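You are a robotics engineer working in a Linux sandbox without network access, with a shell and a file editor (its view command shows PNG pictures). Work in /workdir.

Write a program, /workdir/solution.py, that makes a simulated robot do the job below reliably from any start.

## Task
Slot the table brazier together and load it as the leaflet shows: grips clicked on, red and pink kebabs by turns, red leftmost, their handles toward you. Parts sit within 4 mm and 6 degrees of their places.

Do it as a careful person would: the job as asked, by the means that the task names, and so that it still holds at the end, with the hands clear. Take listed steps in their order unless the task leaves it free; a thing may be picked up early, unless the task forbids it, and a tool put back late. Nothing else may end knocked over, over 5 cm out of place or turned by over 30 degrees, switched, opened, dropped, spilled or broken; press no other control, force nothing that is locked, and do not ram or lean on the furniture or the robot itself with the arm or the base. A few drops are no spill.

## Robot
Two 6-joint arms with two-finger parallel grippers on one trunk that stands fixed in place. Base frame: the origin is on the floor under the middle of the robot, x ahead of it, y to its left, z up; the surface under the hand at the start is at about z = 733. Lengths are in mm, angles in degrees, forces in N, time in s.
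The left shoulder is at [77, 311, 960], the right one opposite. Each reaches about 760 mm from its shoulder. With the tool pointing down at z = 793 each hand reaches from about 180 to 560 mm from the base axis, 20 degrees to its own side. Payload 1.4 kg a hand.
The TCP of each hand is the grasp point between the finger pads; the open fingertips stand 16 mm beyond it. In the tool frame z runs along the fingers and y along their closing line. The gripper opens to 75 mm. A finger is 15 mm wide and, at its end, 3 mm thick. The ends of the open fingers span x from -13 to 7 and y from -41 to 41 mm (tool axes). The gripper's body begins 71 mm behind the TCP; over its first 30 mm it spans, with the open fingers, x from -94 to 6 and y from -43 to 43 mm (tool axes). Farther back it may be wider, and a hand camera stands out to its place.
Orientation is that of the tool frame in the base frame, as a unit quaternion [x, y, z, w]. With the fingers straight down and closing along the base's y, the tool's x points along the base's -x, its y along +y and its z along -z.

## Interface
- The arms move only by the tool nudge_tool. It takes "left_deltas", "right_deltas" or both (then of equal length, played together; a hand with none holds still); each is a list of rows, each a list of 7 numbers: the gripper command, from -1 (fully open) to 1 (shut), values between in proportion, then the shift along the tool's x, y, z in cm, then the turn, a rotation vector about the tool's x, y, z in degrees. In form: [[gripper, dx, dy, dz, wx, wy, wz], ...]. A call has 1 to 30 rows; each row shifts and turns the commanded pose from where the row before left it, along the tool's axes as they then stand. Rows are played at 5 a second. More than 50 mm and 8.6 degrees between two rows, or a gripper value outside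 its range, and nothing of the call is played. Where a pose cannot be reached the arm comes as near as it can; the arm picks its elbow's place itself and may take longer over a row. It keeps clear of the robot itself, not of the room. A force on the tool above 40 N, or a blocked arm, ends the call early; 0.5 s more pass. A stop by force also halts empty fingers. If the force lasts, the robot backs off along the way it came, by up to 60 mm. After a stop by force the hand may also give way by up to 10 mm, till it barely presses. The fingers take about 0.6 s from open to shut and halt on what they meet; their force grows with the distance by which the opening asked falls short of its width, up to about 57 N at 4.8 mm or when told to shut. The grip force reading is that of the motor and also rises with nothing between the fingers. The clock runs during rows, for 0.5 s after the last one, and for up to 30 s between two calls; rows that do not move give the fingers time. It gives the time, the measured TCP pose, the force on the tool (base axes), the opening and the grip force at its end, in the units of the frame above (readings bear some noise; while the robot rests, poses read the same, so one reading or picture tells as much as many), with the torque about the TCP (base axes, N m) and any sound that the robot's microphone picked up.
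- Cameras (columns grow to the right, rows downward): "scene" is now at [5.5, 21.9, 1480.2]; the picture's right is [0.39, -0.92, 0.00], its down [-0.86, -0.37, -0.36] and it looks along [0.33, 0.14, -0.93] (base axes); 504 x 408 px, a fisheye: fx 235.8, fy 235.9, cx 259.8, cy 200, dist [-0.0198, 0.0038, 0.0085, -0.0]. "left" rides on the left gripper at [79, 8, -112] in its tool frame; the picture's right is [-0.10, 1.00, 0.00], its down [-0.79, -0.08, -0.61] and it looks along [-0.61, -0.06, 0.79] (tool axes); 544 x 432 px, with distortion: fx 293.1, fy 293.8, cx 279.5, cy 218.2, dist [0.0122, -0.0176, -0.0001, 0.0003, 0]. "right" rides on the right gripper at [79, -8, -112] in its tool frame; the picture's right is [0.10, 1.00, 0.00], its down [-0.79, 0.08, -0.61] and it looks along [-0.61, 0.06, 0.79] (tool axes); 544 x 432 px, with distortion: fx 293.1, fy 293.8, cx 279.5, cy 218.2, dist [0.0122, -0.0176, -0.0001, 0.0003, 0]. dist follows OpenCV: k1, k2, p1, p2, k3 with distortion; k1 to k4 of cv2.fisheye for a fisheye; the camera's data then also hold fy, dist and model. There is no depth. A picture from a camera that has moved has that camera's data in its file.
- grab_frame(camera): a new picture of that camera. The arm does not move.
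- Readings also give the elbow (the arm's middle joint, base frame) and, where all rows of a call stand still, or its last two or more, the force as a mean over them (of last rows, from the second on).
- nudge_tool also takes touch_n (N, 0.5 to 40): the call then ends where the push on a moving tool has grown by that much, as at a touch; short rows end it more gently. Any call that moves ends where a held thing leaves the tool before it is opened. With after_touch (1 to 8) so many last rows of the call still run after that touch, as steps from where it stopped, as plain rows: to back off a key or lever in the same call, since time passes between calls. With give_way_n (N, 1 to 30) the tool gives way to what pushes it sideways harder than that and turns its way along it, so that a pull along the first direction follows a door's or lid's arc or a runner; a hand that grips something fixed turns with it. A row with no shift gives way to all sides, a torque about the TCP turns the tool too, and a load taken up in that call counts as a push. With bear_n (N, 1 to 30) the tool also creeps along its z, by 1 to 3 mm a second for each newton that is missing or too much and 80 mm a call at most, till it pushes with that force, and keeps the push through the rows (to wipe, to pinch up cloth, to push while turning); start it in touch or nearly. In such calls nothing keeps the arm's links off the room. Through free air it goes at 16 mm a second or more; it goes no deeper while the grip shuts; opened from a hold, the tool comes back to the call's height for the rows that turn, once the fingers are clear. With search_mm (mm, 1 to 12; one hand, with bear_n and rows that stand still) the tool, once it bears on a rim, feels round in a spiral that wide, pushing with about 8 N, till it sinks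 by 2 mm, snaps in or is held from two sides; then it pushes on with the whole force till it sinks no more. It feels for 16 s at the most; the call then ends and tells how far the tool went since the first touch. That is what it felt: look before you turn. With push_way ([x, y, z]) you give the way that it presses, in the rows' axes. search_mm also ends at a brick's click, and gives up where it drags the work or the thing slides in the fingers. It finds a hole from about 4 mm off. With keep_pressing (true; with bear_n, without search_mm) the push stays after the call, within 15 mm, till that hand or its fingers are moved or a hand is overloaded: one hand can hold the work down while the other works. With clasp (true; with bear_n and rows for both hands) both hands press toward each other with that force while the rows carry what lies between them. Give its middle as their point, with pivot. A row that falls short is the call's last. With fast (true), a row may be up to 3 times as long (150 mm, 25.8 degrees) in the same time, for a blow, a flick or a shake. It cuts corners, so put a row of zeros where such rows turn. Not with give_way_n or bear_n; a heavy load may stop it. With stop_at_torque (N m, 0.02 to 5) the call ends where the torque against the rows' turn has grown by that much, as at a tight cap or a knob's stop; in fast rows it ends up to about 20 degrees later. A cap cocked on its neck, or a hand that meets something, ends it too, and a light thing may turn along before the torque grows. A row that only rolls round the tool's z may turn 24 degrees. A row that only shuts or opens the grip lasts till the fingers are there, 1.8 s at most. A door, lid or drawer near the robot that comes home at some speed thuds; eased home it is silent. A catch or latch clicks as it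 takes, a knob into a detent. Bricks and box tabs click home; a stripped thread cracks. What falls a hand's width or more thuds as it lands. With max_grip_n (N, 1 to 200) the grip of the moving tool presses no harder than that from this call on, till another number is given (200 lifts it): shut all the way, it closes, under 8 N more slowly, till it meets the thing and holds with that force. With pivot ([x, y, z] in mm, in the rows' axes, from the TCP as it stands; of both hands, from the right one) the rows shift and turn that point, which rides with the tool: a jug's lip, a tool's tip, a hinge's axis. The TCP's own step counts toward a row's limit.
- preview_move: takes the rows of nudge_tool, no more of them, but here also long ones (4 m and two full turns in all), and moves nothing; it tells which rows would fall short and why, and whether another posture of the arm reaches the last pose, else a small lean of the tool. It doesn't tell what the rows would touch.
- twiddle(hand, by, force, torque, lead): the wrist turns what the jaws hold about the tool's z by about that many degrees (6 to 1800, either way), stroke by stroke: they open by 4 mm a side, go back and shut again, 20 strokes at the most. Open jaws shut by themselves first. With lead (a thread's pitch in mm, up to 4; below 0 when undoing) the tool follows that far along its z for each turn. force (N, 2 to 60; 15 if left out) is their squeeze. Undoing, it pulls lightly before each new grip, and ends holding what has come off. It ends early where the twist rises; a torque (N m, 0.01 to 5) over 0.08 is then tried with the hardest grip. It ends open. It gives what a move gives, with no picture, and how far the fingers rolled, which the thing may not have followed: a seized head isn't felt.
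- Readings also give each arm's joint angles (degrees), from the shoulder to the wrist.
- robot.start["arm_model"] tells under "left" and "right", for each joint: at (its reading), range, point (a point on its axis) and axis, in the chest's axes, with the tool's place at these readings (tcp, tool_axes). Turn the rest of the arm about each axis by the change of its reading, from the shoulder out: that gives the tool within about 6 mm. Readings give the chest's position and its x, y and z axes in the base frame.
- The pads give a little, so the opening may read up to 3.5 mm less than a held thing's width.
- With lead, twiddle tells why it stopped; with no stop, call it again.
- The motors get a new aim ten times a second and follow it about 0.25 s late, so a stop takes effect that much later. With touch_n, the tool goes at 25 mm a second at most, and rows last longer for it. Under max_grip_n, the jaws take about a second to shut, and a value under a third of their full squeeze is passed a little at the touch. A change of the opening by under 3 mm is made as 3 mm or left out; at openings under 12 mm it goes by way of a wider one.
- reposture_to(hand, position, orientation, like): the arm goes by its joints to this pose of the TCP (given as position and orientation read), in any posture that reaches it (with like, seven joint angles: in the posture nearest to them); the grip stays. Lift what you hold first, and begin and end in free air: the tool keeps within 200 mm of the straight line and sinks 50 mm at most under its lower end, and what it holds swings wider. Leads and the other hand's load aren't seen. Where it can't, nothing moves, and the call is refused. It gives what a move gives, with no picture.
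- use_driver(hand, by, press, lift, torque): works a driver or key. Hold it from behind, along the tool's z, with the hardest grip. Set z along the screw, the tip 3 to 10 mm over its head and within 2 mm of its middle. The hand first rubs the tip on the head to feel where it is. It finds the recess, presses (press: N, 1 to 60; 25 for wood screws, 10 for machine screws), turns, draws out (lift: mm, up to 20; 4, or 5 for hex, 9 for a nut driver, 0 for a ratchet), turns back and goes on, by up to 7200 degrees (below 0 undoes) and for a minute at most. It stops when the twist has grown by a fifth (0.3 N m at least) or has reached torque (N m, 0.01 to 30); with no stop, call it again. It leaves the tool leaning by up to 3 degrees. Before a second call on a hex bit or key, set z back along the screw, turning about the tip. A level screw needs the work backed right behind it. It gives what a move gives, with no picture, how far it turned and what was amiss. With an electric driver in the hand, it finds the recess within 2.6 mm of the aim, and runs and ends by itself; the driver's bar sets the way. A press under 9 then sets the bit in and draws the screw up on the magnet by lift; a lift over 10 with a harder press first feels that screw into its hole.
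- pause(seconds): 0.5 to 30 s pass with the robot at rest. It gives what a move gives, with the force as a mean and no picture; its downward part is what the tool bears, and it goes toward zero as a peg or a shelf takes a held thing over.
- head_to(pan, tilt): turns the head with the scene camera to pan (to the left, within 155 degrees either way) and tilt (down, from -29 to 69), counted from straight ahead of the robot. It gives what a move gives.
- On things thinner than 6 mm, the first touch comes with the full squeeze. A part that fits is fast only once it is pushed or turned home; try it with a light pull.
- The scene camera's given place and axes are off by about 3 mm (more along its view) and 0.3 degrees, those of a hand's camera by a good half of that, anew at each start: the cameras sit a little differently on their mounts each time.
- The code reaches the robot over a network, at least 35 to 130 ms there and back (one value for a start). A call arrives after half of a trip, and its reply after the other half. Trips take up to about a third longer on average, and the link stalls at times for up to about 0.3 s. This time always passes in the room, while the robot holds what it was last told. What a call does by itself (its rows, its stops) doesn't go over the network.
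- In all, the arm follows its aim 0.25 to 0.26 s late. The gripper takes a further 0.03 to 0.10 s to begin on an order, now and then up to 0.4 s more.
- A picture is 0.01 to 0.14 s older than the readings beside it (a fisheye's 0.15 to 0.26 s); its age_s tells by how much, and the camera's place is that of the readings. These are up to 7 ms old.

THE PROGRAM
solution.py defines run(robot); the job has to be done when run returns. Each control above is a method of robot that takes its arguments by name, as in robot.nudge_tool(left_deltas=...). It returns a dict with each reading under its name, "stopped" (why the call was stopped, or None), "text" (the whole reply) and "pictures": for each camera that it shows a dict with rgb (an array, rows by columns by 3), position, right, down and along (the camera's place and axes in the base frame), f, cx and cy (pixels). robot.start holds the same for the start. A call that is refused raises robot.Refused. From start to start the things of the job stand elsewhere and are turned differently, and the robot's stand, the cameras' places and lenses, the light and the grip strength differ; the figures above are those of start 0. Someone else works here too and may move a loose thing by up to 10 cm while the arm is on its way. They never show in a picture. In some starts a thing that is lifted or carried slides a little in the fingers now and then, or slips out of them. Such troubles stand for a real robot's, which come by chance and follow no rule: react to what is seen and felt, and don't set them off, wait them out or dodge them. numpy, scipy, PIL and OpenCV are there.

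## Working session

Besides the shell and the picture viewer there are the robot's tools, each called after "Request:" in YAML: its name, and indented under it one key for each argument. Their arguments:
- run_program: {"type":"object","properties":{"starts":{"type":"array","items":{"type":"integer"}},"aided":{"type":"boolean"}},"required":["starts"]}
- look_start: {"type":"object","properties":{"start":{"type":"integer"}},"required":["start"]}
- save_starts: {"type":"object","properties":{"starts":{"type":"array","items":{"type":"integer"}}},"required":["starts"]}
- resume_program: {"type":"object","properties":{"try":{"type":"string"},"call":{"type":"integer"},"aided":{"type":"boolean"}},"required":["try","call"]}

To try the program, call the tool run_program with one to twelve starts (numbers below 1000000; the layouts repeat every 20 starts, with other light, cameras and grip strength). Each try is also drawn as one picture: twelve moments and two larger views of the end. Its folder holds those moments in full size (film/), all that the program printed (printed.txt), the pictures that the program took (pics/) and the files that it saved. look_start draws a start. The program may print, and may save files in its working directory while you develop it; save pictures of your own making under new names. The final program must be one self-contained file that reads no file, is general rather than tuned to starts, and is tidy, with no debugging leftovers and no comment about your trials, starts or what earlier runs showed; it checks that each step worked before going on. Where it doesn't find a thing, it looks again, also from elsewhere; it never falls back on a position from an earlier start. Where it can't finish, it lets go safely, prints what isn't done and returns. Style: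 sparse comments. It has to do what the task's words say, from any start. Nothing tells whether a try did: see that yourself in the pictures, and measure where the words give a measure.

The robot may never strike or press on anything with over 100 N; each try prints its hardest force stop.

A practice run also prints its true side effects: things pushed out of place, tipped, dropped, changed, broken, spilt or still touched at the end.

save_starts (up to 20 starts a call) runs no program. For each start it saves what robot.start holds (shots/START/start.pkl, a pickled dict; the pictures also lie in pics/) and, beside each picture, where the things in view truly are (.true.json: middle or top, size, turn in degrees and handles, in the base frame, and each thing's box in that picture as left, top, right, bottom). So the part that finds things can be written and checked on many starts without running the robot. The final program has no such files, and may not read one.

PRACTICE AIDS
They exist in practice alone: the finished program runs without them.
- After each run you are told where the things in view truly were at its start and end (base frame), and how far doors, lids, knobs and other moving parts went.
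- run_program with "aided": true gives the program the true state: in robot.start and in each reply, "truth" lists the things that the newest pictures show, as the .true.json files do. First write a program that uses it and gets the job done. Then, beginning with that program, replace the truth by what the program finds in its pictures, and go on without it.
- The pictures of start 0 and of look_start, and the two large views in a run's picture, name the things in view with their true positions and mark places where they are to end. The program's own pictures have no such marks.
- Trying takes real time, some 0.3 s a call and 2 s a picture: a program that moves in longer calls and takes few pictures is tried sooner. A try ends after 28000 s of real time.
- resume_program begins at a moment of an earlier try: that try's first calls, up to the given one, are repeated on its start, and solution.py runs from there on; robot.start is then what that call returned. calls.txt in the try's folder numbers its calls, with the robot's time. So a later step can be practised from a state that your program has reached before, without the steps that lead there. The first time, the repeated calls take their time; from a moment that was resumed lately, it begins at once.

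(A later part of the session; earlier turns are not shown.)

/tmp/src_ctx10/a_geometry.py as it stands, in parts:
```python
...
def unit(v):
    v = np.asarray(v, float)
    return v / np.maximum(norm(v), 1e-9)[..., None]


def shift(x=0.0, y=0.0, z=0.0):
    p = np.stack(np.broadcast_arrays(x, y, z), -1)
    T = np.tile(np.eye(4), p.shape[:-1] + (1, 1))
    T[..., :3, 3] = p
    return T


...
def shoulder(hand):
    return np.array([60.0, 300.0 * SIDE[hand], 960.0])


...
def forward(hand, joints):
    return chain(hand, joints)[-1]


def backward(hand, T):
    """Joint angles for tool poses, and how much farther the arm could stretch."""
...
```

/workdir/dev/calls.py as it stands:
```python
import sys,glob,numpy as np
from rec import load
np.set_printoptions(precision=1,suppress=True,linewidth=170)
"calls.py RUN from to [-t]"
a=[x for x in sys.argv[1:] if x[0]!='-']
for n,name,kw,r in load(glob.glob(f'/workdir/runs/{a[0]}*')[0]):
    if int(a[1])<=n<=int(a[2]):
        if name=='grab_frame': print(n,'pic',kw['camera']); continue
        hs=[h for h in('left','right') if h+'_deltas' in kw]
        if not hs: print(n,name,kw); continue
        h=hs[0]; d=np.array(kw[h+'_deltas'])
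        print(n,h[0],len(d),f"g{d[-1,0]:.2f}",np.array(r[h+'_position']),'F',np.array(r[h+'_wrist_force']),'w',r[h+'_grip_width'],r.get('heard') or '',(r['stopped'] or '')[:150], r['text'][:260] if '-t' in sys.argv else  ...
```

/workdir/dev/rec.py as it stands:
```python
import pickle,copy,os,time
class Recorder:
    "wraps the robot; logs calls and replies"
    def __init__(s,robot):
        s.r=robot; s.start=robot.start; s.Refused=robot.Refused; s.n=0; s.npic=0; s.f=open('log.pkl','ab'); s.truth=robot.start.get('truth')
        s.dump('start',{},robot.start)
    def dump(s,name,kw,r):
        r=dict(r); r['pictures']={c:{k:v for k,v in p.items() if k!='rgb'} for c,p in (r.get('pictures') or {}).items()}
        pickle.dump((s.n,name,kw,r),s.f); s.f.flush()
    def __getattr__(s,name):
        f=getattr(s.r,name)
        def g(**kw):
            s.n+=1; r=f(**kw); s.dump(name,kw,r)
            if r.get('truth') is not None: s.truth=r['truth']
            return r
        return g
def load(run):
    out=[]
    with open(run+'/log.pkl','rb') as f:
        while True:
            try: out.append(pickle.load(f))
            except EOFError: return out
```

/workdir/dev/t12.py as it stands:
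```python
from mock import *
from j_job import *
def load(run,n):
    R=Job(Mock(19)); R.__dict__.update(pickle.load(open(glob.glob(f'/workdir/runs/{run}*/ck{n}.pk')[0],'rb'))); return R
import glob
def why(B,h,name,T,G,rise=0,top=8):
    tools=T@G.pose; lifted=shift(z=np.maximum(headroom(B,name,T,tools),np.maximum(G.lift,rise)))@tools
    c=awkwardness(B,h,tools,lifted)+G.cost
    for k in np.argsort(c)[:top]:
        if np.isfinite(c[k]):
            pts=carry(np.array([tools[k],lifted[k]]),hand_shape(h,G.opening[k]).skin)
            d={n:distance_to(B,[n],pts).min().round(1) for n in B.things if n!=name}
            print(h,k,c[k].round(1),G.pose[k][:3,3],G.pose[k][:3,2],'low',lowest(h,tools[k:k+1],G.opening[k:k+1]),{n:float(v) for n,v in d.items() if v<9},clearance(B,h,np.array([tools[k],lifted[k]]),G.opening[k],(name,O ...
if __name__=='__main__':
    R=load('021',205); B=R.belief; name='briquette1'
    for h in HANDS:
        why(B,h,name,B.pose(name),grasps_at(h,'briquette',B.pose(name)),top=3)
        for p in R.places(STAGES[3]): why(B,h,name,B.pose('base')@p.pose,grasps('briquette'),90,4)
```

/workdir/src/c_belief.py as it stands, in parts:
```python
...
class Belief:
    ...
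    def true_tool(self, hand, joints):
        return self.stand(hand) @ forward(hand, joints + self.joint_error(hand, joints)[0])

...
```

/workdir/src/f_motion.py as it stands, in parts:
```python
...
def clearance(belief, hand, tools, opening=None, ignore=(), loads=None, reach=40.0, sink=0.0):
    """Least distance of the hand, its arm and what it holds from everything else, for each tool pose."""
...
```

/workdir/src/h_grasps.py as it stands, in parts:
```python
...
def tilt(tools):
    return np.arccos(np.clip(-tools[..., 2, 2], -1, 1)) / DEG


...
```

Request:
resume_program:
  try: "062_start233"
  call: 87
  aided: true

```text
start 233: the program ran to its end; ended at 305 s after 73 calls; force stops 0; side effects: mangal end is still touched; picture: runs/063_start233/film.png
truly, at the start (base frame, mm): brazier base middle [493.0, 84.0, 747.0], turned -91.0 degrees; brazier end plate middle [484.0, 408.0, 801.0], turned 87.0 degrees; notched side plate middle [390.0, 430.0, 776.0], turned -90.0 degrees; brazier end plate middle [690.0, 450.0, 744.0], turned -127.0 degrees; notched side plate middle [445.0, 430.0, 776.0], turned -90.0 degrees; coal grate middle [263.0, 472.0, 749.0], turned -86.0 degrees; charcoal briquette middle [304.0, 217.0, 749.0], turned -64.0 degrees; charcoal briquette middle [312.0, -7.0, 749.0], turned 77.0 degrees; lamb cube kebab middle [471.0, -147.0, 751.0], turned -84.0 degrees; minced kebab middle [481.0, -240.0, 751.0], turned -84.0 degrees; lamb cube kebab middle [476.0, -194.0, 751.0], turned -84.0 degrees; minced kebab middle [494.0, -381.0, 751.0], turned -84.0 degrees; lamb cube kebab middle [490.0, -334.0, 751.0], turned -84.0 degrees; minced kebab middle [485.0, -287.0, 751.0], turned -84.0 degrees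; wooden carrying grip middle [231.0, -12.0, 739.0], turned 81.0 degrees; wooden carrying grip middle [278.0, -148.0, 746.0], turned -64.0 degrees
truly, at the end (base frame, mm): brazier base middle [480.0, 73.0, 747.0], turned -91.0 degrees; brazier end plate middle [483.0, 195.0, 804.0], turned -1.0 degrees; notched side plate middle [390.0, 430.0, 776.0], turned -90.0 degrees; brazier end plate middle [148.0, -384.0, 988.0], turned 137.0 degrees; notched side plate middle [445.0, 430.0, 776.0], turned -90.0 degrees; coal grate middle [263.0, 472.0, 749.0], turned -86.0 degrees; charcoal briquette middle [304.0, 217.0, 749.0], turned -64.0 degrees; charcoal briquette middle [312.0, -7.0, 749.0], turned 77.0 degrees; lamb cube kebab middle [471.0, -147.0, 751.0], turned -84.0 degrees; minced kebab middle [481.0, -240.0, 751.0], turned -84.0 degrees; lamb cube kebab middle [476.0, -194.0, 751.0], turned -84.0 degrees; minced kebab middle [494.0, -381.0, 751.0], turned -84.0 degrees; lamb cube kebab middle [490.0, -334.0, 751.0], turned -84.0 degrees; minced kebab middle [485.0, -287.0, 751.0], turned -84.0 degrees; wooden carrying grip middle [231.0, -12.0, 739.0], turned 81.0 degrees; wooden carrying grip middle [278.0, -148.0, 746.0], turned -64.0 degrees
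setback: the arm fell short
setback: the arm fell short
setback: the arm fell short
setback: lost sight of end_plate1
setback: lost sight of end_plate1
setback: lost sight of end_plate1
setback: lost sight of end_plate1
setback: lost sight of end_plate1
```

```bash
cd /workdir/dev; python3 lg.py 063_start233 0 2000 -p | cut -c1-220 | head -70; python3 calls.py 063_start233 100 125 -t | cut -c1-260
```

```text
CK 87 E2 clock 173 t=108
  put end_plate1 left ('end_plate', 1) [inf inf]
  [90] L E2:25/73/3.5 p1:18/82/2.7 T:11/55/0.5 E1*:57/83/1.6
  [93] R E2:27/94/2.1 B:15/93/1.5 T:14/89/0.6 E1*:44/91/2.2
  [95] R E2:27/84/1.5 T:13/92/0.3 B:15/95/0.8 E1*:46/88/1.1
  taking [1.9 0.2 1.8]
  closed 2.7 [0.7 -0.8 0.3 -0.2 -0.2 0.3]
  !! f_motion.Setback: the arm fell short carry_on:34 carry_on:308 hand_over:161 park:271 travel:259
  !! f_motion.Setback: the arm fell short __enter__:141 keeping_high:236 park:272 travel:259
  !! f_motion.Setback: the arm fell short __enter__:141 keeping_high:236 park:272 travel:259
CK 111 E2 clock 221 E1:29/1/66 t=164
  put end_plate1 right ('end_plate', 1) [0.8 inf]
  [113] R T:10/89/1.3 p2:11/100/0.7 r1:10/87/0.3 E1*:38/23/1.1 B*:6/80/0.3
  blind [1.7 0.1 27.8 -0.1 -0.4 -0. ]
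  [118] R T:10/90/1.0 r1:11/88/0.3 r2:11/85/0.4 E1*:38/27/1.3 B*:11/91/0.7
  doubt {'right', 'left'} 0.62 0.64 False 0.25 [-0. -0. 0. 0. -0. 0.] [0.2 0.1 -0. -0. 0. -0. ]
  doubt {'right', 'left'} 0.62 0.64 False 1.0 [-0. -0. 0. 0. -0. 0.] [0.3 0.2 -0.1 0. 0. 0. ]
  [119] L Q1:22/94/2.5 g1:15/88/0.2 E1*:31/14/1.1 B*:17/79/1.0
  !! f_motion.Lost: lost sight of end_plate1 carry_on:34 carry_on:311 put:36 put:245 compare:210
  [126] S G:62/82/1.3 T:12/94/0.1 B:13/96/0.2 E1*:11/43/1.3
  [127] R T:14/93/1.3 p2:17/99/1.2 p3:16/95/0.4 E1*:30/34/1.3
  !! f_motion.Lost: lost sight of end_plate1 
  [132] S G:62/81/0.4 T:12/94/0.1 B:13/96/0.2 E1*:10/38/1.0
  [133] R T:13/94/0.5 p2:17/94/0.6 p3:16/96/0.3 E1*:37/36/2.2
  !! f_motion.Lost: lost sight of end_plate1 
  [138] S G:62/81/0.3 T:12/92/0.1 B:13/98/0.2 E1*:9/60/1.9
CK 138 E2 clock 267 E1:33/7/64 t=220
  put end_plate1 right ('end_plate', 1) [0.7 inf]
  [140] R E2:14/90/0.5 T:10/92/0.3 r2:10/87/0.3 E1*:32/32/2.5 B*:10/94/0.6
  blind [0.5 0.9 29. 0.3 0.1 0.2]
  [146] R T:10/100/1.8 r2:10/77/1.5 r1:11/89/0.9 E1*:40/26/1.4 B*:10/91/1.3
  doubt {'right', 'left'} 0.52 0.53 False 0.25 [-0. -0. 0. 0. -0. 0.] [-0.1 0.1 -0. -0.1 0. 0. ]
  doubt {'right', 'left'} 0.52 0.55 False 1.0 [-0. -0. 0. 0. -0. 0.] [0. 0.3 -0.1 -0.2 -0.1 0.3]
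  [147] L E2:13/90/2.0 E1*:36/24/0.7 B*:9/92/1.0
  !! f_motion.Lost: lost sight of end_plate1 carry_on:34 carry_on:311 put:36 put:245 compare:210
  [154] S G:62/82/0.2 T:12/90/0.1 B:13/94/0.1 E1*:10/50/1.1
  [155] R T:13/96/0.6 p2:17/94/0.5 p3:16/98/0.2 E1*:37/33/3.9
  !! f_motion.Lost: lost sight of end_plate1 
  [160] S G:62/81/0.2 T:12/92/0.1 B:13/97/0.1 E1*:10/66/1.1
CK 160 E2 clock 305 E1:38/11/61 t=268
CK 160 end t=268
100 l 1 g0.47 [344.2  24.1 949.8] F [ 0.  -0.8 -1.5] w 19.8   clock: 193.5
left_position: [344.2, 24.1, 949.8]
left_orientation: [0.746, 0.345, 0.551, 0.147]
left_wrist_force: [0.0, -0.8, -1.5]
left_mean force: [0.46, 0.72, -2.42]
left_torque: [-0.02, 0.02, -0.03]
left_grip_width: 19.8
left_gripper_force: 0.0
left_joint 
101 l 6 g0.47 [306.6  17.9 959.7] F [1.2 4.2 0.5] w 19.8   clock: 195.3
left_position: [306.6, 17.9, 959.7]
left_orientation: [0.747, 0.348, 0.549, 0.139]
left_wrist_force: [1.2, 4.2, 0.5]
left_torque: [-0.01, 0.08, 0.02]
left_grip_width: 19.8
left_gripper_force: 0.1
left_joint angles: [75.6, 24.5, 0.0, 112.9, 33.1, 1
102 r 19 g1.00 [ 194.  -398.3 1003.2] F [ 8.1 -2.5  0.1] w 2.7   clock: 201.4
left_position: [306.6, 17.7, 959.8]
left_orientation: [0.747, 0.349, 0.548, 0.14]
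left_wrist_force: [0.8, 3.2, 1.8]
left_torque: [-0.01, 0.06, -0.01]
left_grip_width: 19.8
left_gripper_force: 0.1
left_joint angles: [75.6, 24.5, 0.0, 112.8, 33.1, 1
103 r 9 g1.00 [ 196.7 -396.1 1052. ] F [-1.   0.5 -6.5] w 2.7   clock: 203.8
left_position: [306.6, 17.6, 959.8]
left_orientation: [0.747, 0.349, 0.548, 0.14]
left_wrist_force: [1.4, 1.5, 1.2]
left_torque: [-0.02, 0.04, 0.02]
left_grip_width: 19.8
left_gripper_force: 0.1
left_joint angles: [75.6, 24.5, 0.0, 112.8, 33.1, 15
104 l 30 g0.47 [ 139.6  417.7 1002.7] F [ 0.7 -0.3 -1.3] w 19.8   clock: 210.4
left_position: [139.6, 417.7, 1002.7]
left_orientation: [-0.469, 0.881, 0.031, 0.058]
left_wrist_force: [0.7, -0.3, -1.3]
left_torque: [0.04, 0.01, 0.04]
left_grip_width: 19.8
left_gripper_force: 0.2
left_joint angles: [-55.9, -25.4, 0.0, 118.1, 7
105 r 3 g1.00 [ 203.3 -407.5 1008.2] F [10.8 -4.5  5.3] w 2.7   clock: 211.6
left_position: [139.6, 417.8, 1002.7]
left_orientation: [-0.469, 0.881, 0.031, 0.058]
left_wrist_force: [0.0, -0.2, -0.3]
left_torque: [0.06, 0.02, 0.0]
left_grip_width: 19.8
left_gripper_force: 0.1
left_joint angles: [-55.9, -25.4, 0.0, 118.1, 79
106 r 10 g1.00 [ 208.  -406.1 1056.5] F [-0.3 -0.7 -7.2] w 2.7   clock: 214.2
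left_position: [139.6, 417.8, 1002.7]
left_orientation: [-0.469, 0.881, 0.031, 0.058]
left_wrist_force: [0.7, -0.6, -0.7]
left_torque: [0.04, 0.03, -0.01]
left_grip_width: 19.8
left_gripper_force: 0.0
left_joint angles: [-55.9, -25.4, 0.0, 118.1, 
107 r 6 g1.00 [ 192.2 -407.1 1007.1] F [ 8.1 -1.1  1.5] w 2.7   clock: 216.1
left_position: [139.6, 417.7, 1002.7]
left_orientation: [-0.469, 0.881, 0.031, 0.058]
left_wrist_force: [0.2, -0.9, -1.1]
left_torque: [0.04, 0.03, 0.03]
left_grip_width: 19.8
left_gripper_force: 0.1
left_joint angles: [-55.9, -25.4, 0.0, 118.1, 7
108 r 9 g1.00 [ 196.5 -406.9 1056.6] F [-1.   0.9 -7.2] w 2.7   clock: 218.4
left_position: [139.6, 417.7, 1002.7]
left_orientation: [-0.469, 0.881, 0.03, 0.057]
left_wrist_force: [-0.4, -0.7, -0.3]
left_torque: [0.05, 0.06, -0.02]
left_grip_width: 19.8
left_gripper_force: 0.1
left_joint angles: [-55.9, -25.4, 0.0, 118.1, 
109 r 6 g1.00 [ 177.7 -398.9 1004.1] F [ 5.9 -2.5  3.8] w 2.7   clock: 220.3
left_position: [139.6, 417.7, 1002.7]
left_orientation: [-0.469, 0.881, 0.03, 0.057]
left_wrist_force: [-0.1, -0.1, -0.1]
left_torque: [0.05, 0.05, 0.02]
left_grip_width: 19.8
left_gripper_force: 0.0
left_joint angles: [-55.9, -25.4, 0.0, 118.1, 7
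110 head_to {'pan': 0, 'tilt': 58}
111 pic scene
112 r 22 g1.00 [472.9 -55.2 900.8] F [ 4.6  2.9 -2.9] w 2.7   clock: 226.9
left_position: [139.6, 417.7, 1002.7]
left_orientation: [-0.469, 0.881, 0.03, 0.057]
left_wrist_force: [0.4, 0.3, 0.6]
left_torque: [0.04, 0.04, -0.02]
left_grip_width: 19.8
left_gripper_force: 0.0
left_joint angles: [-55.9, -25.4, 0.0, 118.1, 79.
113 pic right
114 r 2 g1.00 [473.2 -51.1 899.3] F [-4.2 -3.6 -4.7] w 2.7   clock: 228.2
left_position: [139.6, 417.7, 1002.7]
left_orientation: [-0.469, 0.881, 0.03, 0.057]
left_wrist_force: [0.6, -0.4, 0.1]
left_torque: [0.05, 0.03, 0.0]
left_grip_width: 19.8
left_gripper_force: 0.1
left_joint angles: [-56.0, -25.4, 0.0, 118.1, 79.8
115 r 2 g1.00 [475.1 -48.1 902.4] F [ 0.1 -0.4 -5.7] w 2.7   clock: 229.2
left_position: [139.6, 417.7, 1002.7]
left_orientation: [-0.469, 0.881, 0.03, 0.057]
left_wrist_force: [-0.2, -0.4, -1.0]
left_torque: [0.04, 0.02, 0.0]
left_grip_width: 19.8
left_gripper_force: 0.0
left_joint angles: [-56.0, -25.4, 0.0, 118.1, 79
116 l 28 g0.47 [388.2  70.8 868.1] F [0.1 1.  2.2] w 19.8   clock: 235.7
left_position: [388.2, 70.8, 868.1]
left_orientation: [0.759, 0.501, 0.017, 0.415]
left_wrist_force: [0.1, 1.0, 2.2]
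left_torque: [0.03, 0.01, 0.01]
left_grip_width: 19.8
left_gripper_force: 0.1
left_joint angles: [34.7, 6.5, 0.0, 142.1, -16.1, 75
117 r 6 g1.00 [473.9 -48.  874.1] F [-1.6 -0.8 -3.9] w 2.7   clock: 237.5
left_position: [388.1, 70.8, 868.0]
left_orientation: [0.759, 0.501, 0.017, 0.415]
left_wrist_force: [-0.6, 0.7, 2.5]
left_torque: [0.01, 0.03, 0.06]
left_grip_width: 19.8
left_gripper_force: 0.0
left_joint angles: [34.7, 6.6, 0.0, 142.1, -16.1, 7
118 pic right
119 pic left
120 l 9 g0.47 [389.7  71.3 921.2] F [ 0.2  0.  -2.9] w 19.8   clock: 241.3
left_position: [389.7, 71.3, 921.2]
left_orientation: [0.758, 0.5, 0.018, 0.419]
left_wrist_force: [0.2, 0.0, -2.9]
left_torque: [-0.05, -0.09, 0.01]
left_grip_width: 19.8
left_gripper_force: 0.1
left_joint angles: [34.5, -2.0, 0.0, 136.2, -2.1, 7
121 r 8 g1.00 [476.9 -46.2 925.8] F [ 0.9  1.2 -7. ] w 2.7   clock: 243.4
left_position: [389.8, 71.2, 921.4]
left_orientation: [0.758, 0.5, 0.018, 0.419]
left_wrist_force: [0.8, 0.2, -2.8]
left_torque: [-0.01, -0.06, 0.04]
left_grip_width: 19.8
left_gripper_force: 0.1
left_joint angles: [34.5, -2.0, 0.0, 136.1, -2.1, 7
122 l 28 g0.47 [ 140.8  417.  1004.3] F [ 1.1  0.2 -1.6] w 19.8   clock: 249.7
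left_position: [140.8, 417.0, 1004.3]
left_orientation: [-0.469, 0.881, 0.029, 0.055]
left_wrist_force: [1.1, 0.2, -1.6]
left_torque: [-0.03, -0.02, -0.02]
left_grip_width: 19.8
left_gripper_force: 0.0
left_joint angles: [-55.5, -25.0, 0.0, 117.6,
123 r 22 g1.00 [ 175.4 -400.4 1002. ] F [ 5.6 -5.2  3.4] w 2.7   clock: 254.8
left_position: [140.8, 417.0, 1004.4]
left_orientation: [-0.469, 0.881, 0.029, 0.055]
left_wrist_force: [0.4, -0.7, -0.1]
left_torque: [-0.03, -0.03, -0.01]
left_grip_width: 19.8
left_gripper_force: 0.1
left_joint angles: [-55.5, -25.1, 0.0, 117.6
124 head_to {'pan': 0, 'tilt': 58}
125 pic scene
```

View /workdir/runs/063_start233/film.png

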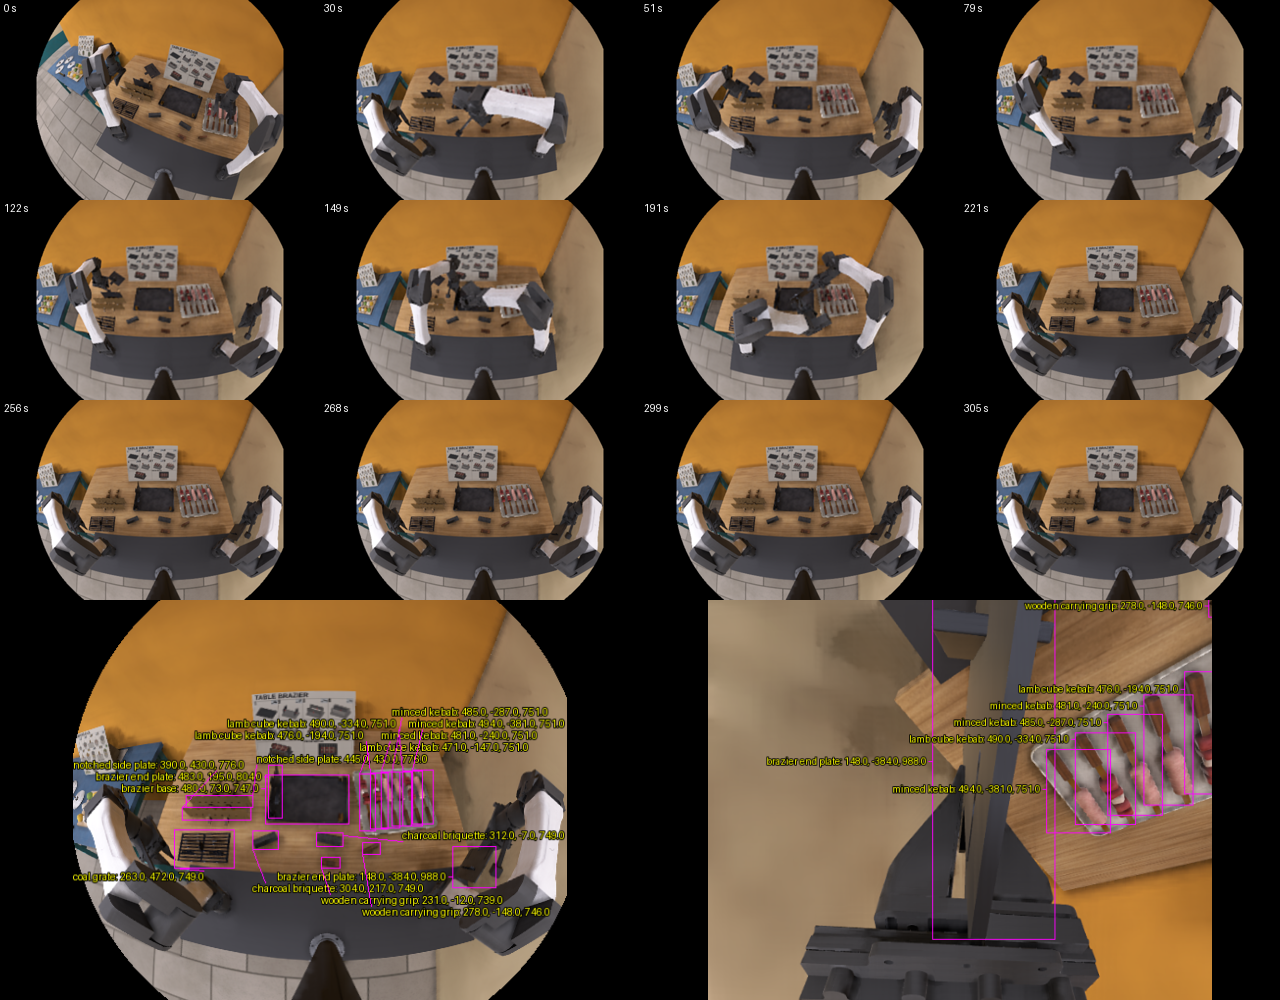

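```bash
cd /workdir/dev; cat > t61.py <<'EOF'
from t12 import *
np.set_printoptions(precision=1,suppress=True,linewidth=170)
B=pickle.load(open('/tmp/b233.pk','rb'))
for h in HANDS:
    T=forward(h,PARKED[h]); way=unit((T[:3,3]-shoulder(h))*(1,1,0))
    for d in range(0,260,50):
        j=backward(h,shift(*way*d)@T)[0]; print(h,d,j,forward(h,j)[:3,3],clearance(B,h,B.true_tool(h,j),ignore=[OTHER[h]]))
for h in HANDS:
  for k in range(6):
    j=PARKED[h]+k*np.array([-3*SIDE[h],9,-8,-1,0,0]); print(h,j,forward(h,j)[:3,3],tilt(forward(h,j)),clearance(B,h,B.true_tool(h,j),ignore=[OTHER[h]]))
print(B.fence)
EOF
python3 t61.py
```

```text
left 0 [ 56. -25.  28.  80.   0.  -0.] [ 139.3  417.6 1002.5] 40.0
left 50 [ 56.  -14.1  20.9  76.1   0.   -0. ] [ 167.3  459.  1002.5] 40.0
left 100 [56.  -3.3 11.8 74.4  0.  -0. ] [ 195.2  500.5 1002.5] 40.0
left 150 [56.   7.7  0.5 74.9  0.  -0. ] [ 223.2  542.  1002.5] 40.0
left 200 [ 56.   19.2 -13.9  77.7   0.   -0. ] [ 251.2  583.4 1002.5] 40.0
left 250 [ 56.   32.6 -33.5  83.9   0.   -0. ] [ 279.1  624.9 1002.5] 40.0
right 0 [-42. -25.  28.  80.   0.   0.] [ 165.4 -394.9 1002.5] -39.10680032130108
right 50 [-42.  -14.1  20.9  76.1   0.    0. ] [ 202.6 -428.4 1002.5] 8.372297308072945
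right 100 [-42.   -3.3  11.8  74.4   0.    0. ] [ 239.7 -461.8 1002.5] 40.0
right 150 [-42.    7.7   0.5  74.9   0.    0. ] [ 276.9 -495.3 1002.5] 40.0
right 200 [-42.   19.2 -13.9  77.7   0.    0. ] [ 314.  -528.7 1002.5] 16.651565026939352
right 250 [-42.   32.6 -33.5  83.9   0.    0. ] [ 351.2 -562.2 1002.5] -16.636265787166394
left [ 56. -25.  28.  80.   0.   0.] [ 139.3  417.6 1002.5] 6.9999999999999725 40.0
left [ 53. -16.  20.  79.   0.   0.] [ 169.2  444.9 1012.7] 6.9999999999999725 40.0
left [50. -7. 12. 78.  0.  0.] [ 203.2  470.6 1016.6] 7.000000000000024 40.0
left [47.  2.  4. 77.  0.  0.] [ 240.6  493.6 1014. ] 7.000000000000024 40.0
left [44. 11. -4. 76.  0.  0.] [ 280.5  512.9 1005. ] 7.000000000000024 40.0
left [ 41.  20. -12.  75.   0.   0.] [321.8 527.6 989.5] 6.9999999999999725 40.0
right [-42. -25.  28.  80.   0.   0.] [ 165.4 -394.9 1002.5] 6.9999999999999725 -39.10680032130128
right [-39. -16.  20.  79.   0.   0.] [ 201.  -414.2 1012.7] 6.9999999999999725 -2.5081851382494165
right [-36.  -7.  12.  78.   0.   0.] [ 240.2 -430.9 1016.6] 7.000000000000024 37.93711327681008
right [-33.   2.   4.  77.   0.   0.] [ 282.  -444.2 1014. ] 7.000000000000024 40.0
right [-30.  11.  -4.  76.   0.   0.] [ 325.4 -453.2 1005. ] 7.000000000000024 40.0
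right [-27.  20. -12.  75.   0.   0.] [ 369.1 -457.5  989.5] 6.9999999999999725 40.0
[-643.6  880.1]
```

```bash
cd /workdir; grep -n "PARKED" src/*.py dev/*.py | cut -c1-140; cat src/e_search.py
```

```text
src/f_motion.py:18:PARKED = dict(left=np.array([56.0, -25, 28, 80, 0, 0]), right=np.array([-42.0, -25, 28, 80, 0, 0]))
src/f_motion.py:269:        if norm(PARKED[hand] - self.belief.joints[hand]) > 4:
src/f_motion.py:270:            if plan_path(self.belief, hand, PARKED[hand]) is None:
src/f_motion.py:271:                self.travel(OTHER[hand], PARKED[OTHER[hand]])
src/f_motion.py:272:            self.travel(hand, PARKED[hand])
dev/t17.py:12:            S.joints=dict(PARKED); c=S.view.camera
dev/t32.py:10:    for h in HANDS: B.joints[h]=PARKED[h]
dev/t34.py:11:    for h in HANDS: B.joints[h]=PARKED[h]
dev/t35.py:6:for h in HANDS: B.joints[h]=PARKED[h]
dev/t38.py:6:for h in HANDS: B.joints[h]=PARKED[h]
dev/t60.py:18:print('park',clearance(B,'left',B.true_tool('left',PARKED['left'])))
dev/t60.py:23:t=time.time();print(plan_path(B,'left',PARKED['left']),time.time()-t)
dev/t60.py:24:t=time.time();print(plan_path(B,'left',PARKED['left'],12),time.time()-t)
dev/t60.py:25:t=time.time();print(plan_path(B,'right',PARKED['right']),time.time()-t)
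dev/t60.py:26:B.joints['right']=PARKED['right']
dev/t60.py:27:t=time.time();print(plan_path(B,'left',PARKED['left']),time.time()-t)
dev/t61.py:5:    T=forward(h,PARKED[h]); way=unit((T[:3,3]-shoulder(h))*(1,1,0))
dev/t61.py:10:    j=PARKED[h]+k*np.array([-3*SIDE[h],9,-8,-1,0,0]); print(h,j,forward(h,j)[:3,3],tilt(forward(h,j)),clearance(B,h,B.true_too
from d_vision import *  # DEV


# ---------------------------------------------------------------- search

BRASS, BARS = ANY, ANY + 1
PALETTE = np.vstack([COLOURS[:ANY] @ METRIC, (-0.25, -0.1, 0.03)])
DECK = np.array([152.0, 412.0, 895.0])
GROUNDS = dict(tray=[WHITE], leaflet=[WHITE, DARK, BARS, BRASS], rack=[BRASS],
               side_plate=[DARK, BARS, BRASS, BROWN, WHITE],
               **dict.fromkeys(("base", "grate", "end_plate", "briquette"), [DARK, BARS, BRASS]))
TILTS = dict(grip=(0, 90), end_plate=(0, 92, 99), side_plate=(90,))
FLIPS = dict(end_plate=95, side_plate=75)
RAISED = dict(red_kebab=5, pink_kebab=5, base=4, racked_sides=RACK_FLOOR)


def slab(xs, ys, zs, colour):
    return np.array(list(itertools.product(xs, ys, zs)), float), colour


OUTLINES = {kind: [solid for solid in shape.solids if solid[1] != ANY] for kind, shape in SHAPES.items()}
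OUTLINES.update(leaflet=OUTLINES["leaflet"][:1], grate=[slab((-114, 114), (-59, 59), (0, 4), BARS)],
                side_plate=[slab((-140, 140), (-1.5, 1.5), (0, 72), BRASS)],
                racked_sides=[slab((-140, 140), (y - 1.5, y + 1.5), (0, 72), BRASS) for y in (0, RACK_PITCH)])


def square(size):
    return np.ones((size, size), np.uint8)


def ramp(value, low, high):
    return np.clip((value - low) / (high - low), 0, 1)


def table_spots(front, height):
    return np.column_stack(grid(np.arange(front, 840, 5.0), np.arange(-550, 590, 5.0), height))


def paint(mask, view, points):
    uv = view.project(points[points[:, 2] > 15])
    if len(uv) > 2:
        cv2.fillConvexPoly(mask, cv2.convexHull(np.clip(uv, -2000, 2000).round().astype(np.int32)), 1)


def silhouette(belief, view, camera, names, grow):
    mask = np.zeros(view.size[::-1], np.uint8)
    for name in names:
        T, s = inv(camera) @ belief.pose(name), belief.shape(name)
        for _, skin in s.hulls[:s.body if name == view.camera else None]:
            paint(mask, view, carry(T, skin))
    return cv2.dilate(mask, square(2 * grow + 1))


class Snapshot:
    """A picture sorted by colour, with the place that it was taken from."""

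    def __init__(self, belief, view):
        self.view, self.pose, self.joints = view, belief.pose(view.key), dict(belief.joints)
        self.hidden = self.mask(belief, HANDS, 4)
        self.paint(self.hidden, np.column_stack(grid((0, DECK[0]), np.linspace(-DECK[1], DECK[1], 9), DECK[2])))
        for hand in set(HANDS) - {view.camera}:
            for ball, radius in zip(arm_spheres(hand, belief.pose(hand)), ARM_RADII):
                self.paint(self.hidden, ball + np.vstack([np.eye(3), -np.eye(3)]) * radius * 1.2)
        features = view.features - self.wood(self.hidden | self.mask(belief, belief.things))
        light = features[..., 0].copy()
        features[..., 0] = np.clip(light, -0.7, 0.2)
        miss = norm((features[..., None, :] - PALETTE) / (0.2, 0.3, 0.2)) ** 2
        odds = np.exp((miss.min(-1, keepdims=True) - miss) / 2)
        like = list(np.moveaxis(odds / odds.sum(-1, keepdims=True), -1, 0))
        like[DARK] = np.maximum(like[DARK] + like[WHITE] * ramp(light, -0.05, -0.25), ramp(light, -0.45, -0.6) / 2)
        reach = 2 * int(view.focal[0] * 14 / (self.pose[2, 3] - TABLE)) + 1
        like[WHITE] = cv2.morphologyEx(like[WHITE], cv2.MORPH_CLOSE, square(reach + 4))
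        _, hue, saturation = np.moveaxis(cv2.blur(features, (3, 3)), -1, 0)
        like[BRASS] = ramp(light, -0.05, -0.18) * ramp(hue, 0.16, 0.04) * ramp(np.abs(saturation), 0.4, 0.25)
        like[BRASS] -= cv2.morphologyEx(like[BRASS], cv2.MORPH_OPEN, square(4 * reach))
        stripes = cv2.blur(np.abs(light - cv2.blur(light, (reach // 2 | 1,) * 2)), (reach, reach))
        like.append(ramp(stripes, 0.05, 0.15) * (cv2.blur(light, (reach, reach)) < -0.3))
        self.like, self.smooth = np.dstack(like).astype(np.float32), cv2.GaussianBlur(view.features, (0, 0), 0.8)

    def wood(self, covered):
        """The colour of the bare table, as it varies over the picture."""
        features, table = self.view.features, np.zeros_like(covered)
        for y in range(-520, 560, 120):
            self.paint(table, np.column_stack(grid(np.linspace(220, 800, 6), (y, y + 120), TABLE)))
        bare = table > covered
        ground = features[bare] if bare.sum() > 100 else features.reshape(-1, 3)
        wood = np.median(ground[ground[:, 2] >= np.median(ground[:, 2])], 0)
        size = int(self.view.focal[0] * 170 / (self.pose[2, 3] - TABLE))
        for scale in (4 * size, size, size, size):
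            weight = (bare * np.exp(-norm((features - wood - (0.08, 0, 0)) / (0.25, 0.2, 0.2)) ** 2) + 1e-4)[..., None]
            sums = np.dstack([weight * np.where(weight > 1e-3, features, wood), weight]).astype(np.float32)
            sums = cv2.blur(cv2.blur(sums, (scale, scale)), (scale, scale))
            wood = sums[..., :3] / sums[..., 3:]
        return wood

    def lookup(self, image, points, outside=0, channel=slice(None)):
        local = carry(inv(self.pose).astype(points.dtype), points)
        uv = np.clip(self.view.project(local) + 1.5, 0, self.view.size + 1).astype(int)
        return np.pad(image, ((1, 1), (1, 1), (0, 0)), constant_values=outside)[uv[..., 1], uv[..., 0], channel]

    def paint(self, mask, points):
        paint(mask, self.view, carry(inv(self.pose), points))

    def mask(self, belief, names, grow=1):
        return silhouette(belief, self.view, self.pose, names, grow)

    def evidence(self, belief, backdrops=()):
        """For each pixel and colour: 1 where it shows, -1 where it doesn't, 0 where known things leave it open."""
        out = 2 * self.like - 1
        for name in set(belief.things) - set(backdrops):
            kind, colours = belief.things[name].kind, range(BARS + 1)
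            covered = self.mask(belief, [name], 2 if kind in GROUNDS else 1) > 0
            out[covered] = np.maximum(out[covered], 0) * ~np.isin(colours, GROUNDS.get(kind, colours))
        out[self.hidden > 0] = 0
        return out


@functools.lru_cache
def faces(kind, count):
    """Points spread evenly over a thing's faces, with the outward area and the colour that each stands for."""
    triangles = [(points[simplex], plane[:3], colour) for points, colour in OUTLINES[kind]
                 for convex in [ConvexHull(points)] for simplex, plane in zip(convex.simplices, convex.equations)]
    corners, normals, colours = map(np.array, zip(*triangles))
    areas = np.cumsum(norm(np.cross(corners[:, 1] - corners[:, 0], corners[:, 2] - corners[:, 0])) / 2)
    k = np.searchsorted(areas, (np.arange(count) + 0.5) / count * areas[-1])
    shares = np.diff(np.sort(np.outer(np.arange(count), (0.7549, 0.5698)) % 1), prepend=0, append=1)
    return np.einsum("ni,nij->nj", shares, corners[k]), normals[k] * areas[-1] / count, colours[k]


def coverage(shots, kind, poses, count, size=1.0):
    """Area of the thing that lies on its colours less the area that does not, and the whole area, over all views."""
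    points, areas, colours = faces(kind, count)
    middle = points.mean(0)
    X = carry(poses, middle + size * (points - middle)).astype(np.float32)
    score = whole = 0
    for shot, evidence in shots:
        facing = np.maximum(unit(carry(inv(poses), shot.pose[None, :3, 3])[:, 0] - middle) @ areas.T, 0) * size ** 2
        score, whole = score + (facing * shot.lookup(evidence, X, channel=colours)).sum(1), whole + facing.sum(1)
    return score, whole


def outline_match(shots, kind, poses, reach):
    """Length of the thing's outline that lies on edges of the pictures, with the thing's colour inside."""
    s, total = SHAPES[kind].samples.astype(np.float32), 0
    s, poses = s[::len(s) // 150 + 1], poses.astype(np.float32)
    for shot, evidence in shots:
        rays = unit(carry(inv(poses), shot.pose[None, :3, 3])[:, 0] - SHAPES[kind].middle).astype(np.float32)
        a, b = rays @ s[:, 6:9].T, rays @ s[:, 9:12].T
        k, i = np.nonzero((a > 0) != (b > 0))
        out = np.abs(b[k, i, None]) * s[i, 6:9] + np.abs(a[k, i, None]) * s[i, 9:12]
        inner, outer = (np.einsum("nij,nj->ni", poses[k, :3, :3], s[i, :3] + side * unit(out)) + poses[k, :3, 3]
                        for side in (-reach, reach))
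        step = np.tanh(norm(shot.lookup(shot.smooth, outer) - shot.lookup(shot.smooth, inner)) / 0.3)
        own = shot.lookup(evidence, inner, channel=s[i, 15].astype(int)) > 0
        total = total + np.bincount(k, step * own * s[i, 14] * norm(np.cross(rays[k], s[i, 3:6])), len(poses))
    return total


def outline(kind):
    """The corners of a thing's coloured parts, and their middle."""
    corners = np.vstack([points for points, _ in OUTLINES[kind]])
    return corners, (corners.min(0) + corners.max(0)) / 2


def scatter(belief, shots, kind, turns, rng, near=None):
    """Poses with the given turns and any heading: around a point, else where the pictures show the thing's colour."""
    middle = outline(kind)[1]
    spots = table_spots(belief.front, TABLE + RAISED.get(kind, 0) + middle[2])
    if near is None:
        shown = sum(shot.lookup(evidence, spots, channel=OUTLINES[kind][-1][1]) for shot, evidence in shots)
        odds = np.maximum(shown.astype(float), 0) ** 2 + 1e-6
    else:
        odds = np.exp(-(norm((spots - near)[:, :2]) / 110) ** 2) + 1e-9
    spots = spots[rng.choice(len(spots), len(turns), p=odds / odds.sum())]
    return shift(*spots.T) @ turn("z", rng.uniform(0, 360, len(turns))) @ turns @ shift(*-middle)


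def anneal(belief, kind, poses, rest, rate, rng, free):
    """Improves poses by ever finer random steps. Returns the best ones that differ."""
    corners, middle = outline(kind)
    radius, freedom = norm(corners - middle).max(), np.array([1, 1, free, free, free, 1])
    box = np.array(list(itertools.product(*zip(corners.min(0), corners.max(0)))))
    for scale in (20, 14, 10, 7, 5, 3.5, 2.5, 1.5, 1):
        poses = rest(poses)
        x, y, _ = carry(poses, [middle])[:, 0].T
        score = rate(poses, scale) * (x > belief.front) * (np.abs(y - 20) < 570)
        order, marks, best = np.argsort(-score), carry(poses, box), []
        while len(order) and len(best) < (1 + 3 * free) * (30 if scale > 7 else 10):
            best.append(order[0])
            order = order[norm(marks[order] - marks[order[0]]).max(1) > 20]
        if scale == 1:
            return poses[[k for k in best if score[k] >= 0.6 * score[best[0]]] or best[:1]]
        seeds = poses[np.repeat(best, 12 + 150 // np.arange(2, len(best) + 2))]
        if kind in FLIPS and scale > 3:
            seeds[::4] = seeds[::4] @ shift(z=FLIPS[kind]) @ turn("y", 180)
        steps = rng.normal(size=(len(seeds), 6)) * freedom * np.repeat((scale, 1.3 * scale / radius / DEG), 3)
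        pivots = shift(*carry(seeds, [middle])[:, 0].T)
        steps = pivots @ from_vector(steps * rng.uniform(0.2, 1, (len(seeds), 1))) @ inv(pivots)
        poses = np.vstack([poses[best], steps @ seeds])


def propose(belief, shot, kind, rng):
    """Poses on the table in which a thing best explains the picture, each with the share of it that shows."""
    shots = [(shot, shot.evidence(belief))]

    def rest(poses):
        return shift(z=TABLE + RAISED.get(kind, 0) - carry(poses, outline(kind)[0])[..., 2].min(1)) @ poses

    def rate(poses, scale):
        score, whole = coverage(shots, kind, poses, 120 if scale > 7 else 400)
        if kind in ("briquette", "grip"):
            return 1.45 * score - 0.45 * coverage(shots, kind, poses, 120, 1.8)[0]
        return score * (score / whole) ** (2 * (kind == "racked_sides"))

    poses = scatter(belief, shots, kind, turn("x", rng.choice(TILTS.get(kind, [0]), 3000)), rng)
    poses = anneal(belief, kind, poses, rest, rate, rng, False)
    return [(T, fill) for T, fill in zip(poses, np.divide(*coverage(shots, kind, poses, 400))) if fill > 0.1]


def cells(points):
    return points[..., :2] / 2 + (0, 400)


def relief(belief, names):
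    """A map of the heights of the named things over the table."""
    heights = np.zeros((800, 500), np.float32)
    solids = [carry(belief.pose(name), corners) for name in names for corners, _ in belief.shape(name).solids]
    for corners in sorted(solids, key=lambda corners: corners[:, 2].max()):
        pixels = cv2.convexHull(cells(corners).round().astype(np.int32))
        cv2.fillConvexPoly(heights, pixels, max(corners[:, 2].max() - TABLE, 0.1))
    return heights


def fallen_evidence(belief, shot):
    """The evidence for a thing that may lie in the brazier or on the rack."""
    evidence = shot.evidence(belief, ("base", "grate", "rack"))
    # Within the dark brazier, a thing shows by its smooth faces and by edges that are not the brazier's own.
    for name in belief.named("base", "side_plate", "end_plate"):
        evidence[cv2.morphologyEx(shot.mask(belief, [name], 0), cv2.MORPH_GRADIENT, square(9)) > 0, DARK] = 0
    grain = cv2.erode(cv2.blur(np.hypot(*np.gradient(shot.smooth[..., 0])), (5, 5)), square(7))
    evidence[..., DARK] -= 1.3 * np.maximum(evidence[..., DARK], 0) * ramp(grain, 0.02, 0.036)
    # Bare metal mirrors the room, so it may have any colour but that of the known things.
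    evidence[..., BRASS] = (shot.hidden | shot.mask(belief, set(belief.things) - {"base", "rack"}, 3)) == 0
    return evidence


def propose_leaning(belief, snapshots, kind, rng, near=None):
    """Poses of any slant in which a thing's outline fits the pictures. It is low over the table or, if it has
    fallen near a point, lies on whatever is there."""
    fallen, count = near is not None, 16000
    shots = [(shot, fallen_evidence(belief, shot) if fallen else shot.evidence(belief, ["leaflet"]))
             for shot in snapshots]
    heights = relief(belief, set(belief.things) - {"leaflet"} if fallen else ())
    points = SHAPES[kind].skin if fallen else outline(kind)[0]

    def rest(poses):
        X = carry(poses, points[::len(points) // 200 + 1])
        low = (X[..., 2] - TABLE - np.maximum(sample(heights, cells(X)) - 5, 0)).min(1)
        lift = low if len(poses) < count else rng.normal(0, 15, count)
        return shift(z=np.clip(lift, 0, 8 if fallen else 30) - low) @ poses

    def rate(poses, scale):
        fill = np.divide(*coverage(shots, kind, poses, 120))
        reach = np.clip(scale / 2, 2, 10 if "plate" in kind else 4)
        return outline_match(shots, kind, poses, reach) * ramp(fill, -0.2 * fallen, 0.8)

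    roll, pitch = rng.normal(0, rng.choice((0, 8, 25), (2, count)))
    turns = turn("y", pitch * fallen) @ turn("x", rng.choice(sorted({0, *TILTS.get(kind, ())}), count) + roll)
    poses = anneal(belief, kind, scatter(belief, shots, kind, turns, rng, near), rest, rate, rng, True)
    # A briquette is the same on each of its six faces; how a kebab is rolled hardly shows.
    roll = np.arctan2(poses[:, 2, 1], poses[:, 2, 2]) / DEG
    return poses @ turn("x", wrap(roll, 60) - roll if kind == "briquette" else -roll * ("kebab" in kind))


def is_gone(belief, shot, name):
    """Whether the picture speaks against the thing's believed place more than for it."""
    shots = [(shot, shot.evidence(belief, [name]))]
    score, whole = coverage(shots, belief.things[name].kind, belief.pose(name)[None], 400)
    FILLS.append(f"{name}:{score[0] / whole[0]:.2f}")  # DEV
    return score[0] < -0.1 * whole[0]
FILLS=[]  # DEV


def enter(belief, name, kind, T, far=5.0, leaning=False):
    """Puts a thing into the belief at a pose that is good to about `far`."""
    belief.put(name, kind, T, [0.01] * 6)
    angle = far / SHAPES[kind].radius / DEG
    sigma = [far, far, far, angle, angle, angle] if leaning else [far, far, 0.5, 0.3, 0.3, angle]
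    belief.loosen(name, sigma, shift(*carry(T, [SHAPES[kind].middle])[0]))


def lay(belief, name, kind, T):
    """Enters a thing found on the table, or the rack with its two side plates. Returns the names to check."""
    if kind != "racked_sides":
        enter(belief, name, kind, T)
        return [name]
    if heading(T) > 0:
        T = T @ shift(0, RACK_PITCH) @ turn("z", 180)
    enter(belief, "rack", "rack", shift(z=-RACK_FLOOR) @ T, 14)
    names = ["side_plate1", "side_plate2"]
    for k, name in enumerate(names):
        belief.put(name, "side_plate", shift(0, k * RACK_PITCH, RACK_FLOOR), [3, 0.7, 0.5, 1, 0.2, 0.4], "rack")
        belief.attach(name, None)
    return names


def adopt_best(belief, trials):
    """Makes the belief the one with the best score. Returns that score."""
    score, best = max(trials, key=lambda trial: trial[0], default=(0.0, belief))
    vars(belief).update(vars(best))
    return score


def adopt(belief, view, name, kind, candidates):
    """Enters a thing at the candidate pose whose edges agree best with the picture. Returns whether any did."""
    trials = []
    for T, fill in candidates:
        trial = copy.deepcopy(belief)
        score = fill + fit(trial, view, lay(trial, name, kind, T), 0.45).quality
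        trials += [(score, trial)] * int(score > 0.85)
        if score > 1.4:
            break
    return adopt_best(belief, trials) > 0


def spot(belief, shot, name, kind, rng):
    return adopt(belief, shot.view, name, kind, propose(belief, shot, kind, rng)[:4])


def recall(belief, shots, name):
    """Fits a thing in earlier pictures of the hands' cameras. Returns the share of its edges that agree."""
    now, fits = belief.joints, []
    for shot in [shot for shot in shots[::-1] if shot.view.camera in HANDS] * 2:
        belief.joints = shot.joints
        fits.append(fit(belief, shot.view, [name], 0.5))
    belief.joints, fits = now, fits[len(fits) // 2:]
    return sum(f.quality * f.seen for f in fits) / (sum(f.seen for f in fits) + 10)


def place_leaning(belief, shots, name, kind, rng, near=None, likely=()):
    """Enters a thing at the likely or proposed pose whose edges agree best with the pictures. Returns how well."""
    belief.things.pop(name, None)
    trials = []

    def agreement(T):
        trial = copy.deepcopy(belief)
        enter(trial, name, kind, T, 5, True)
        trials.append((recall(trial, shots, name), trial))
        TRIALS.append((trial.pose(name), trials[-1][0]))  # DEV
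        return trials[-1][0]

    for T in [*likely, *propose_leaning(belief, shots, kind, rng, near)[:4]]:
        if agreement(T) > (0.55 if near is None else 0.75):
            break
    if kind == "side_plate":
        # A row of notches also fits fairly well one notch farther along.
        for T in max(trials, key=lambda trial: trial[0])[1].pose(name) @ shift(x=[38, -38]):
            agreement(T)
    return adopt_best(belief, trials)
TRIALS=[]  # DEV


def place_end_plates(belief, shots, names, rng):
    """Enters the end plates, each in turn with the other one known. Returns how well each agrees."""
    agreement = dict.fromkeys(names, 0.0)
    for name in names * len(names):
        if agreement[name] < 0.55:
            agreement[name] = place_leaning(belief, shots, name, "end_plate", rng)
    return agreement


def settle_blade(belief, shots, name, lead):
    """Takes a skewer's blade to lie the other way, flat or on edge, if that agrees better by `lead`."""
    same, other = copy.deepcopy(belief), copy.deepcopy(belief)
    other.on_edge ^= {name}
    for trial in (same, other):
        trial.loosen(name, [1.5, 1, 1.5, 3, 0.7, 0.5])
    adopt_best(belief, [(recall(same, shots, name) + lead, belief), (recall(other, shots, name), other)])


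def pocket_side(belief, shot, name):
    """Above 0 if a grip's pocket, or the seams round it, show on the side where it is believed to be, else below."""
    T = inv(shot.pose) @ belief.pose(name)
    _, front, top = unit(inv(T)[:3, 3] - (0, 0, 13))

    def patch(xs, ys, zs):
        points = np.stack(np.meshgrid(xs, ys, zs, indexing="ij"), -1).squeeze()
        return sample(shot.view.log, shot.view.project(carry(T, points))).mean(-1).T

    def seams(face):
        return np.ptp(face[:15, 13:26].mean(0)) + np.ptp(face[:15, -26:-13].mean(0)) + np.ptp(face[23:34].mean(1))

    face = patch(np.arange(-25, 25.1, 0.5), 6.1 * np.sign(front), np.arange(2, 24.1, 0.5))
    end = patch(np.arange(-11, 11.1), np.arange(-5, 5.1, 0.5), 13 + 12.6 * np.sign(top)).mean(1)
    mouth = ramp(min(end[:7].max(), end[-7:].max()) - end[5:-5].min(), 0.3, 1)
    return ramp(abs(front), 0.3, 0.7) * (seams(face) - seams(face[::-1])) - top * mouth


def settle_grip(belief, shots, name):
    """Enters a grip standing or lying, whichever the pictures bear out. Returns whether they leave no doubt."""
    T, trials = belief.pose(name), []
    low = carry(T, SHAPES["grip"].corners)[:, 2].min()
    standing = shift(*carry(T, [(0, 0, 13)])[0, :2], low if low > TABLE + 3 else TABLE) @ turn("z", heading(T))
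    for rest in (standing, standing @ shift(0, 13, 6.1) @ turn("x", 90)):
        trial = copy.deepcopy(belief)
        enter(trial, name, "grip", rest, 6)
        agreement = recall(trial, shots, name)
        pocket = np.mean([pocket_side(trial, shot, name) for shot in shots])
        score = agreement + min(abs(pocket), 0.5) / 3
        trials.append(SimpleNamespace(pose=trial.pose(name), score=score, pocket=pocket))
    best = max(trials, key=lambda trial: trial.score)
    GRIPS[:] = [(round(t.score, 2), round(t.pocket, 2)) for t in trials]  # DEV
    lead = abs(trials[0].score - trials[1].score)
    if best.score < 0.5 or lead < 0.12 or best is trials[1] and abs(best.pocket) < 0.2:
        return False
    enter(belief, name, "grip", best.pose @ shift(z=26) @ turn("y", 180) if best.pocket < -0.2 else best.pose, 1.5)
    return True
GRIPS=[]  # DEV
```

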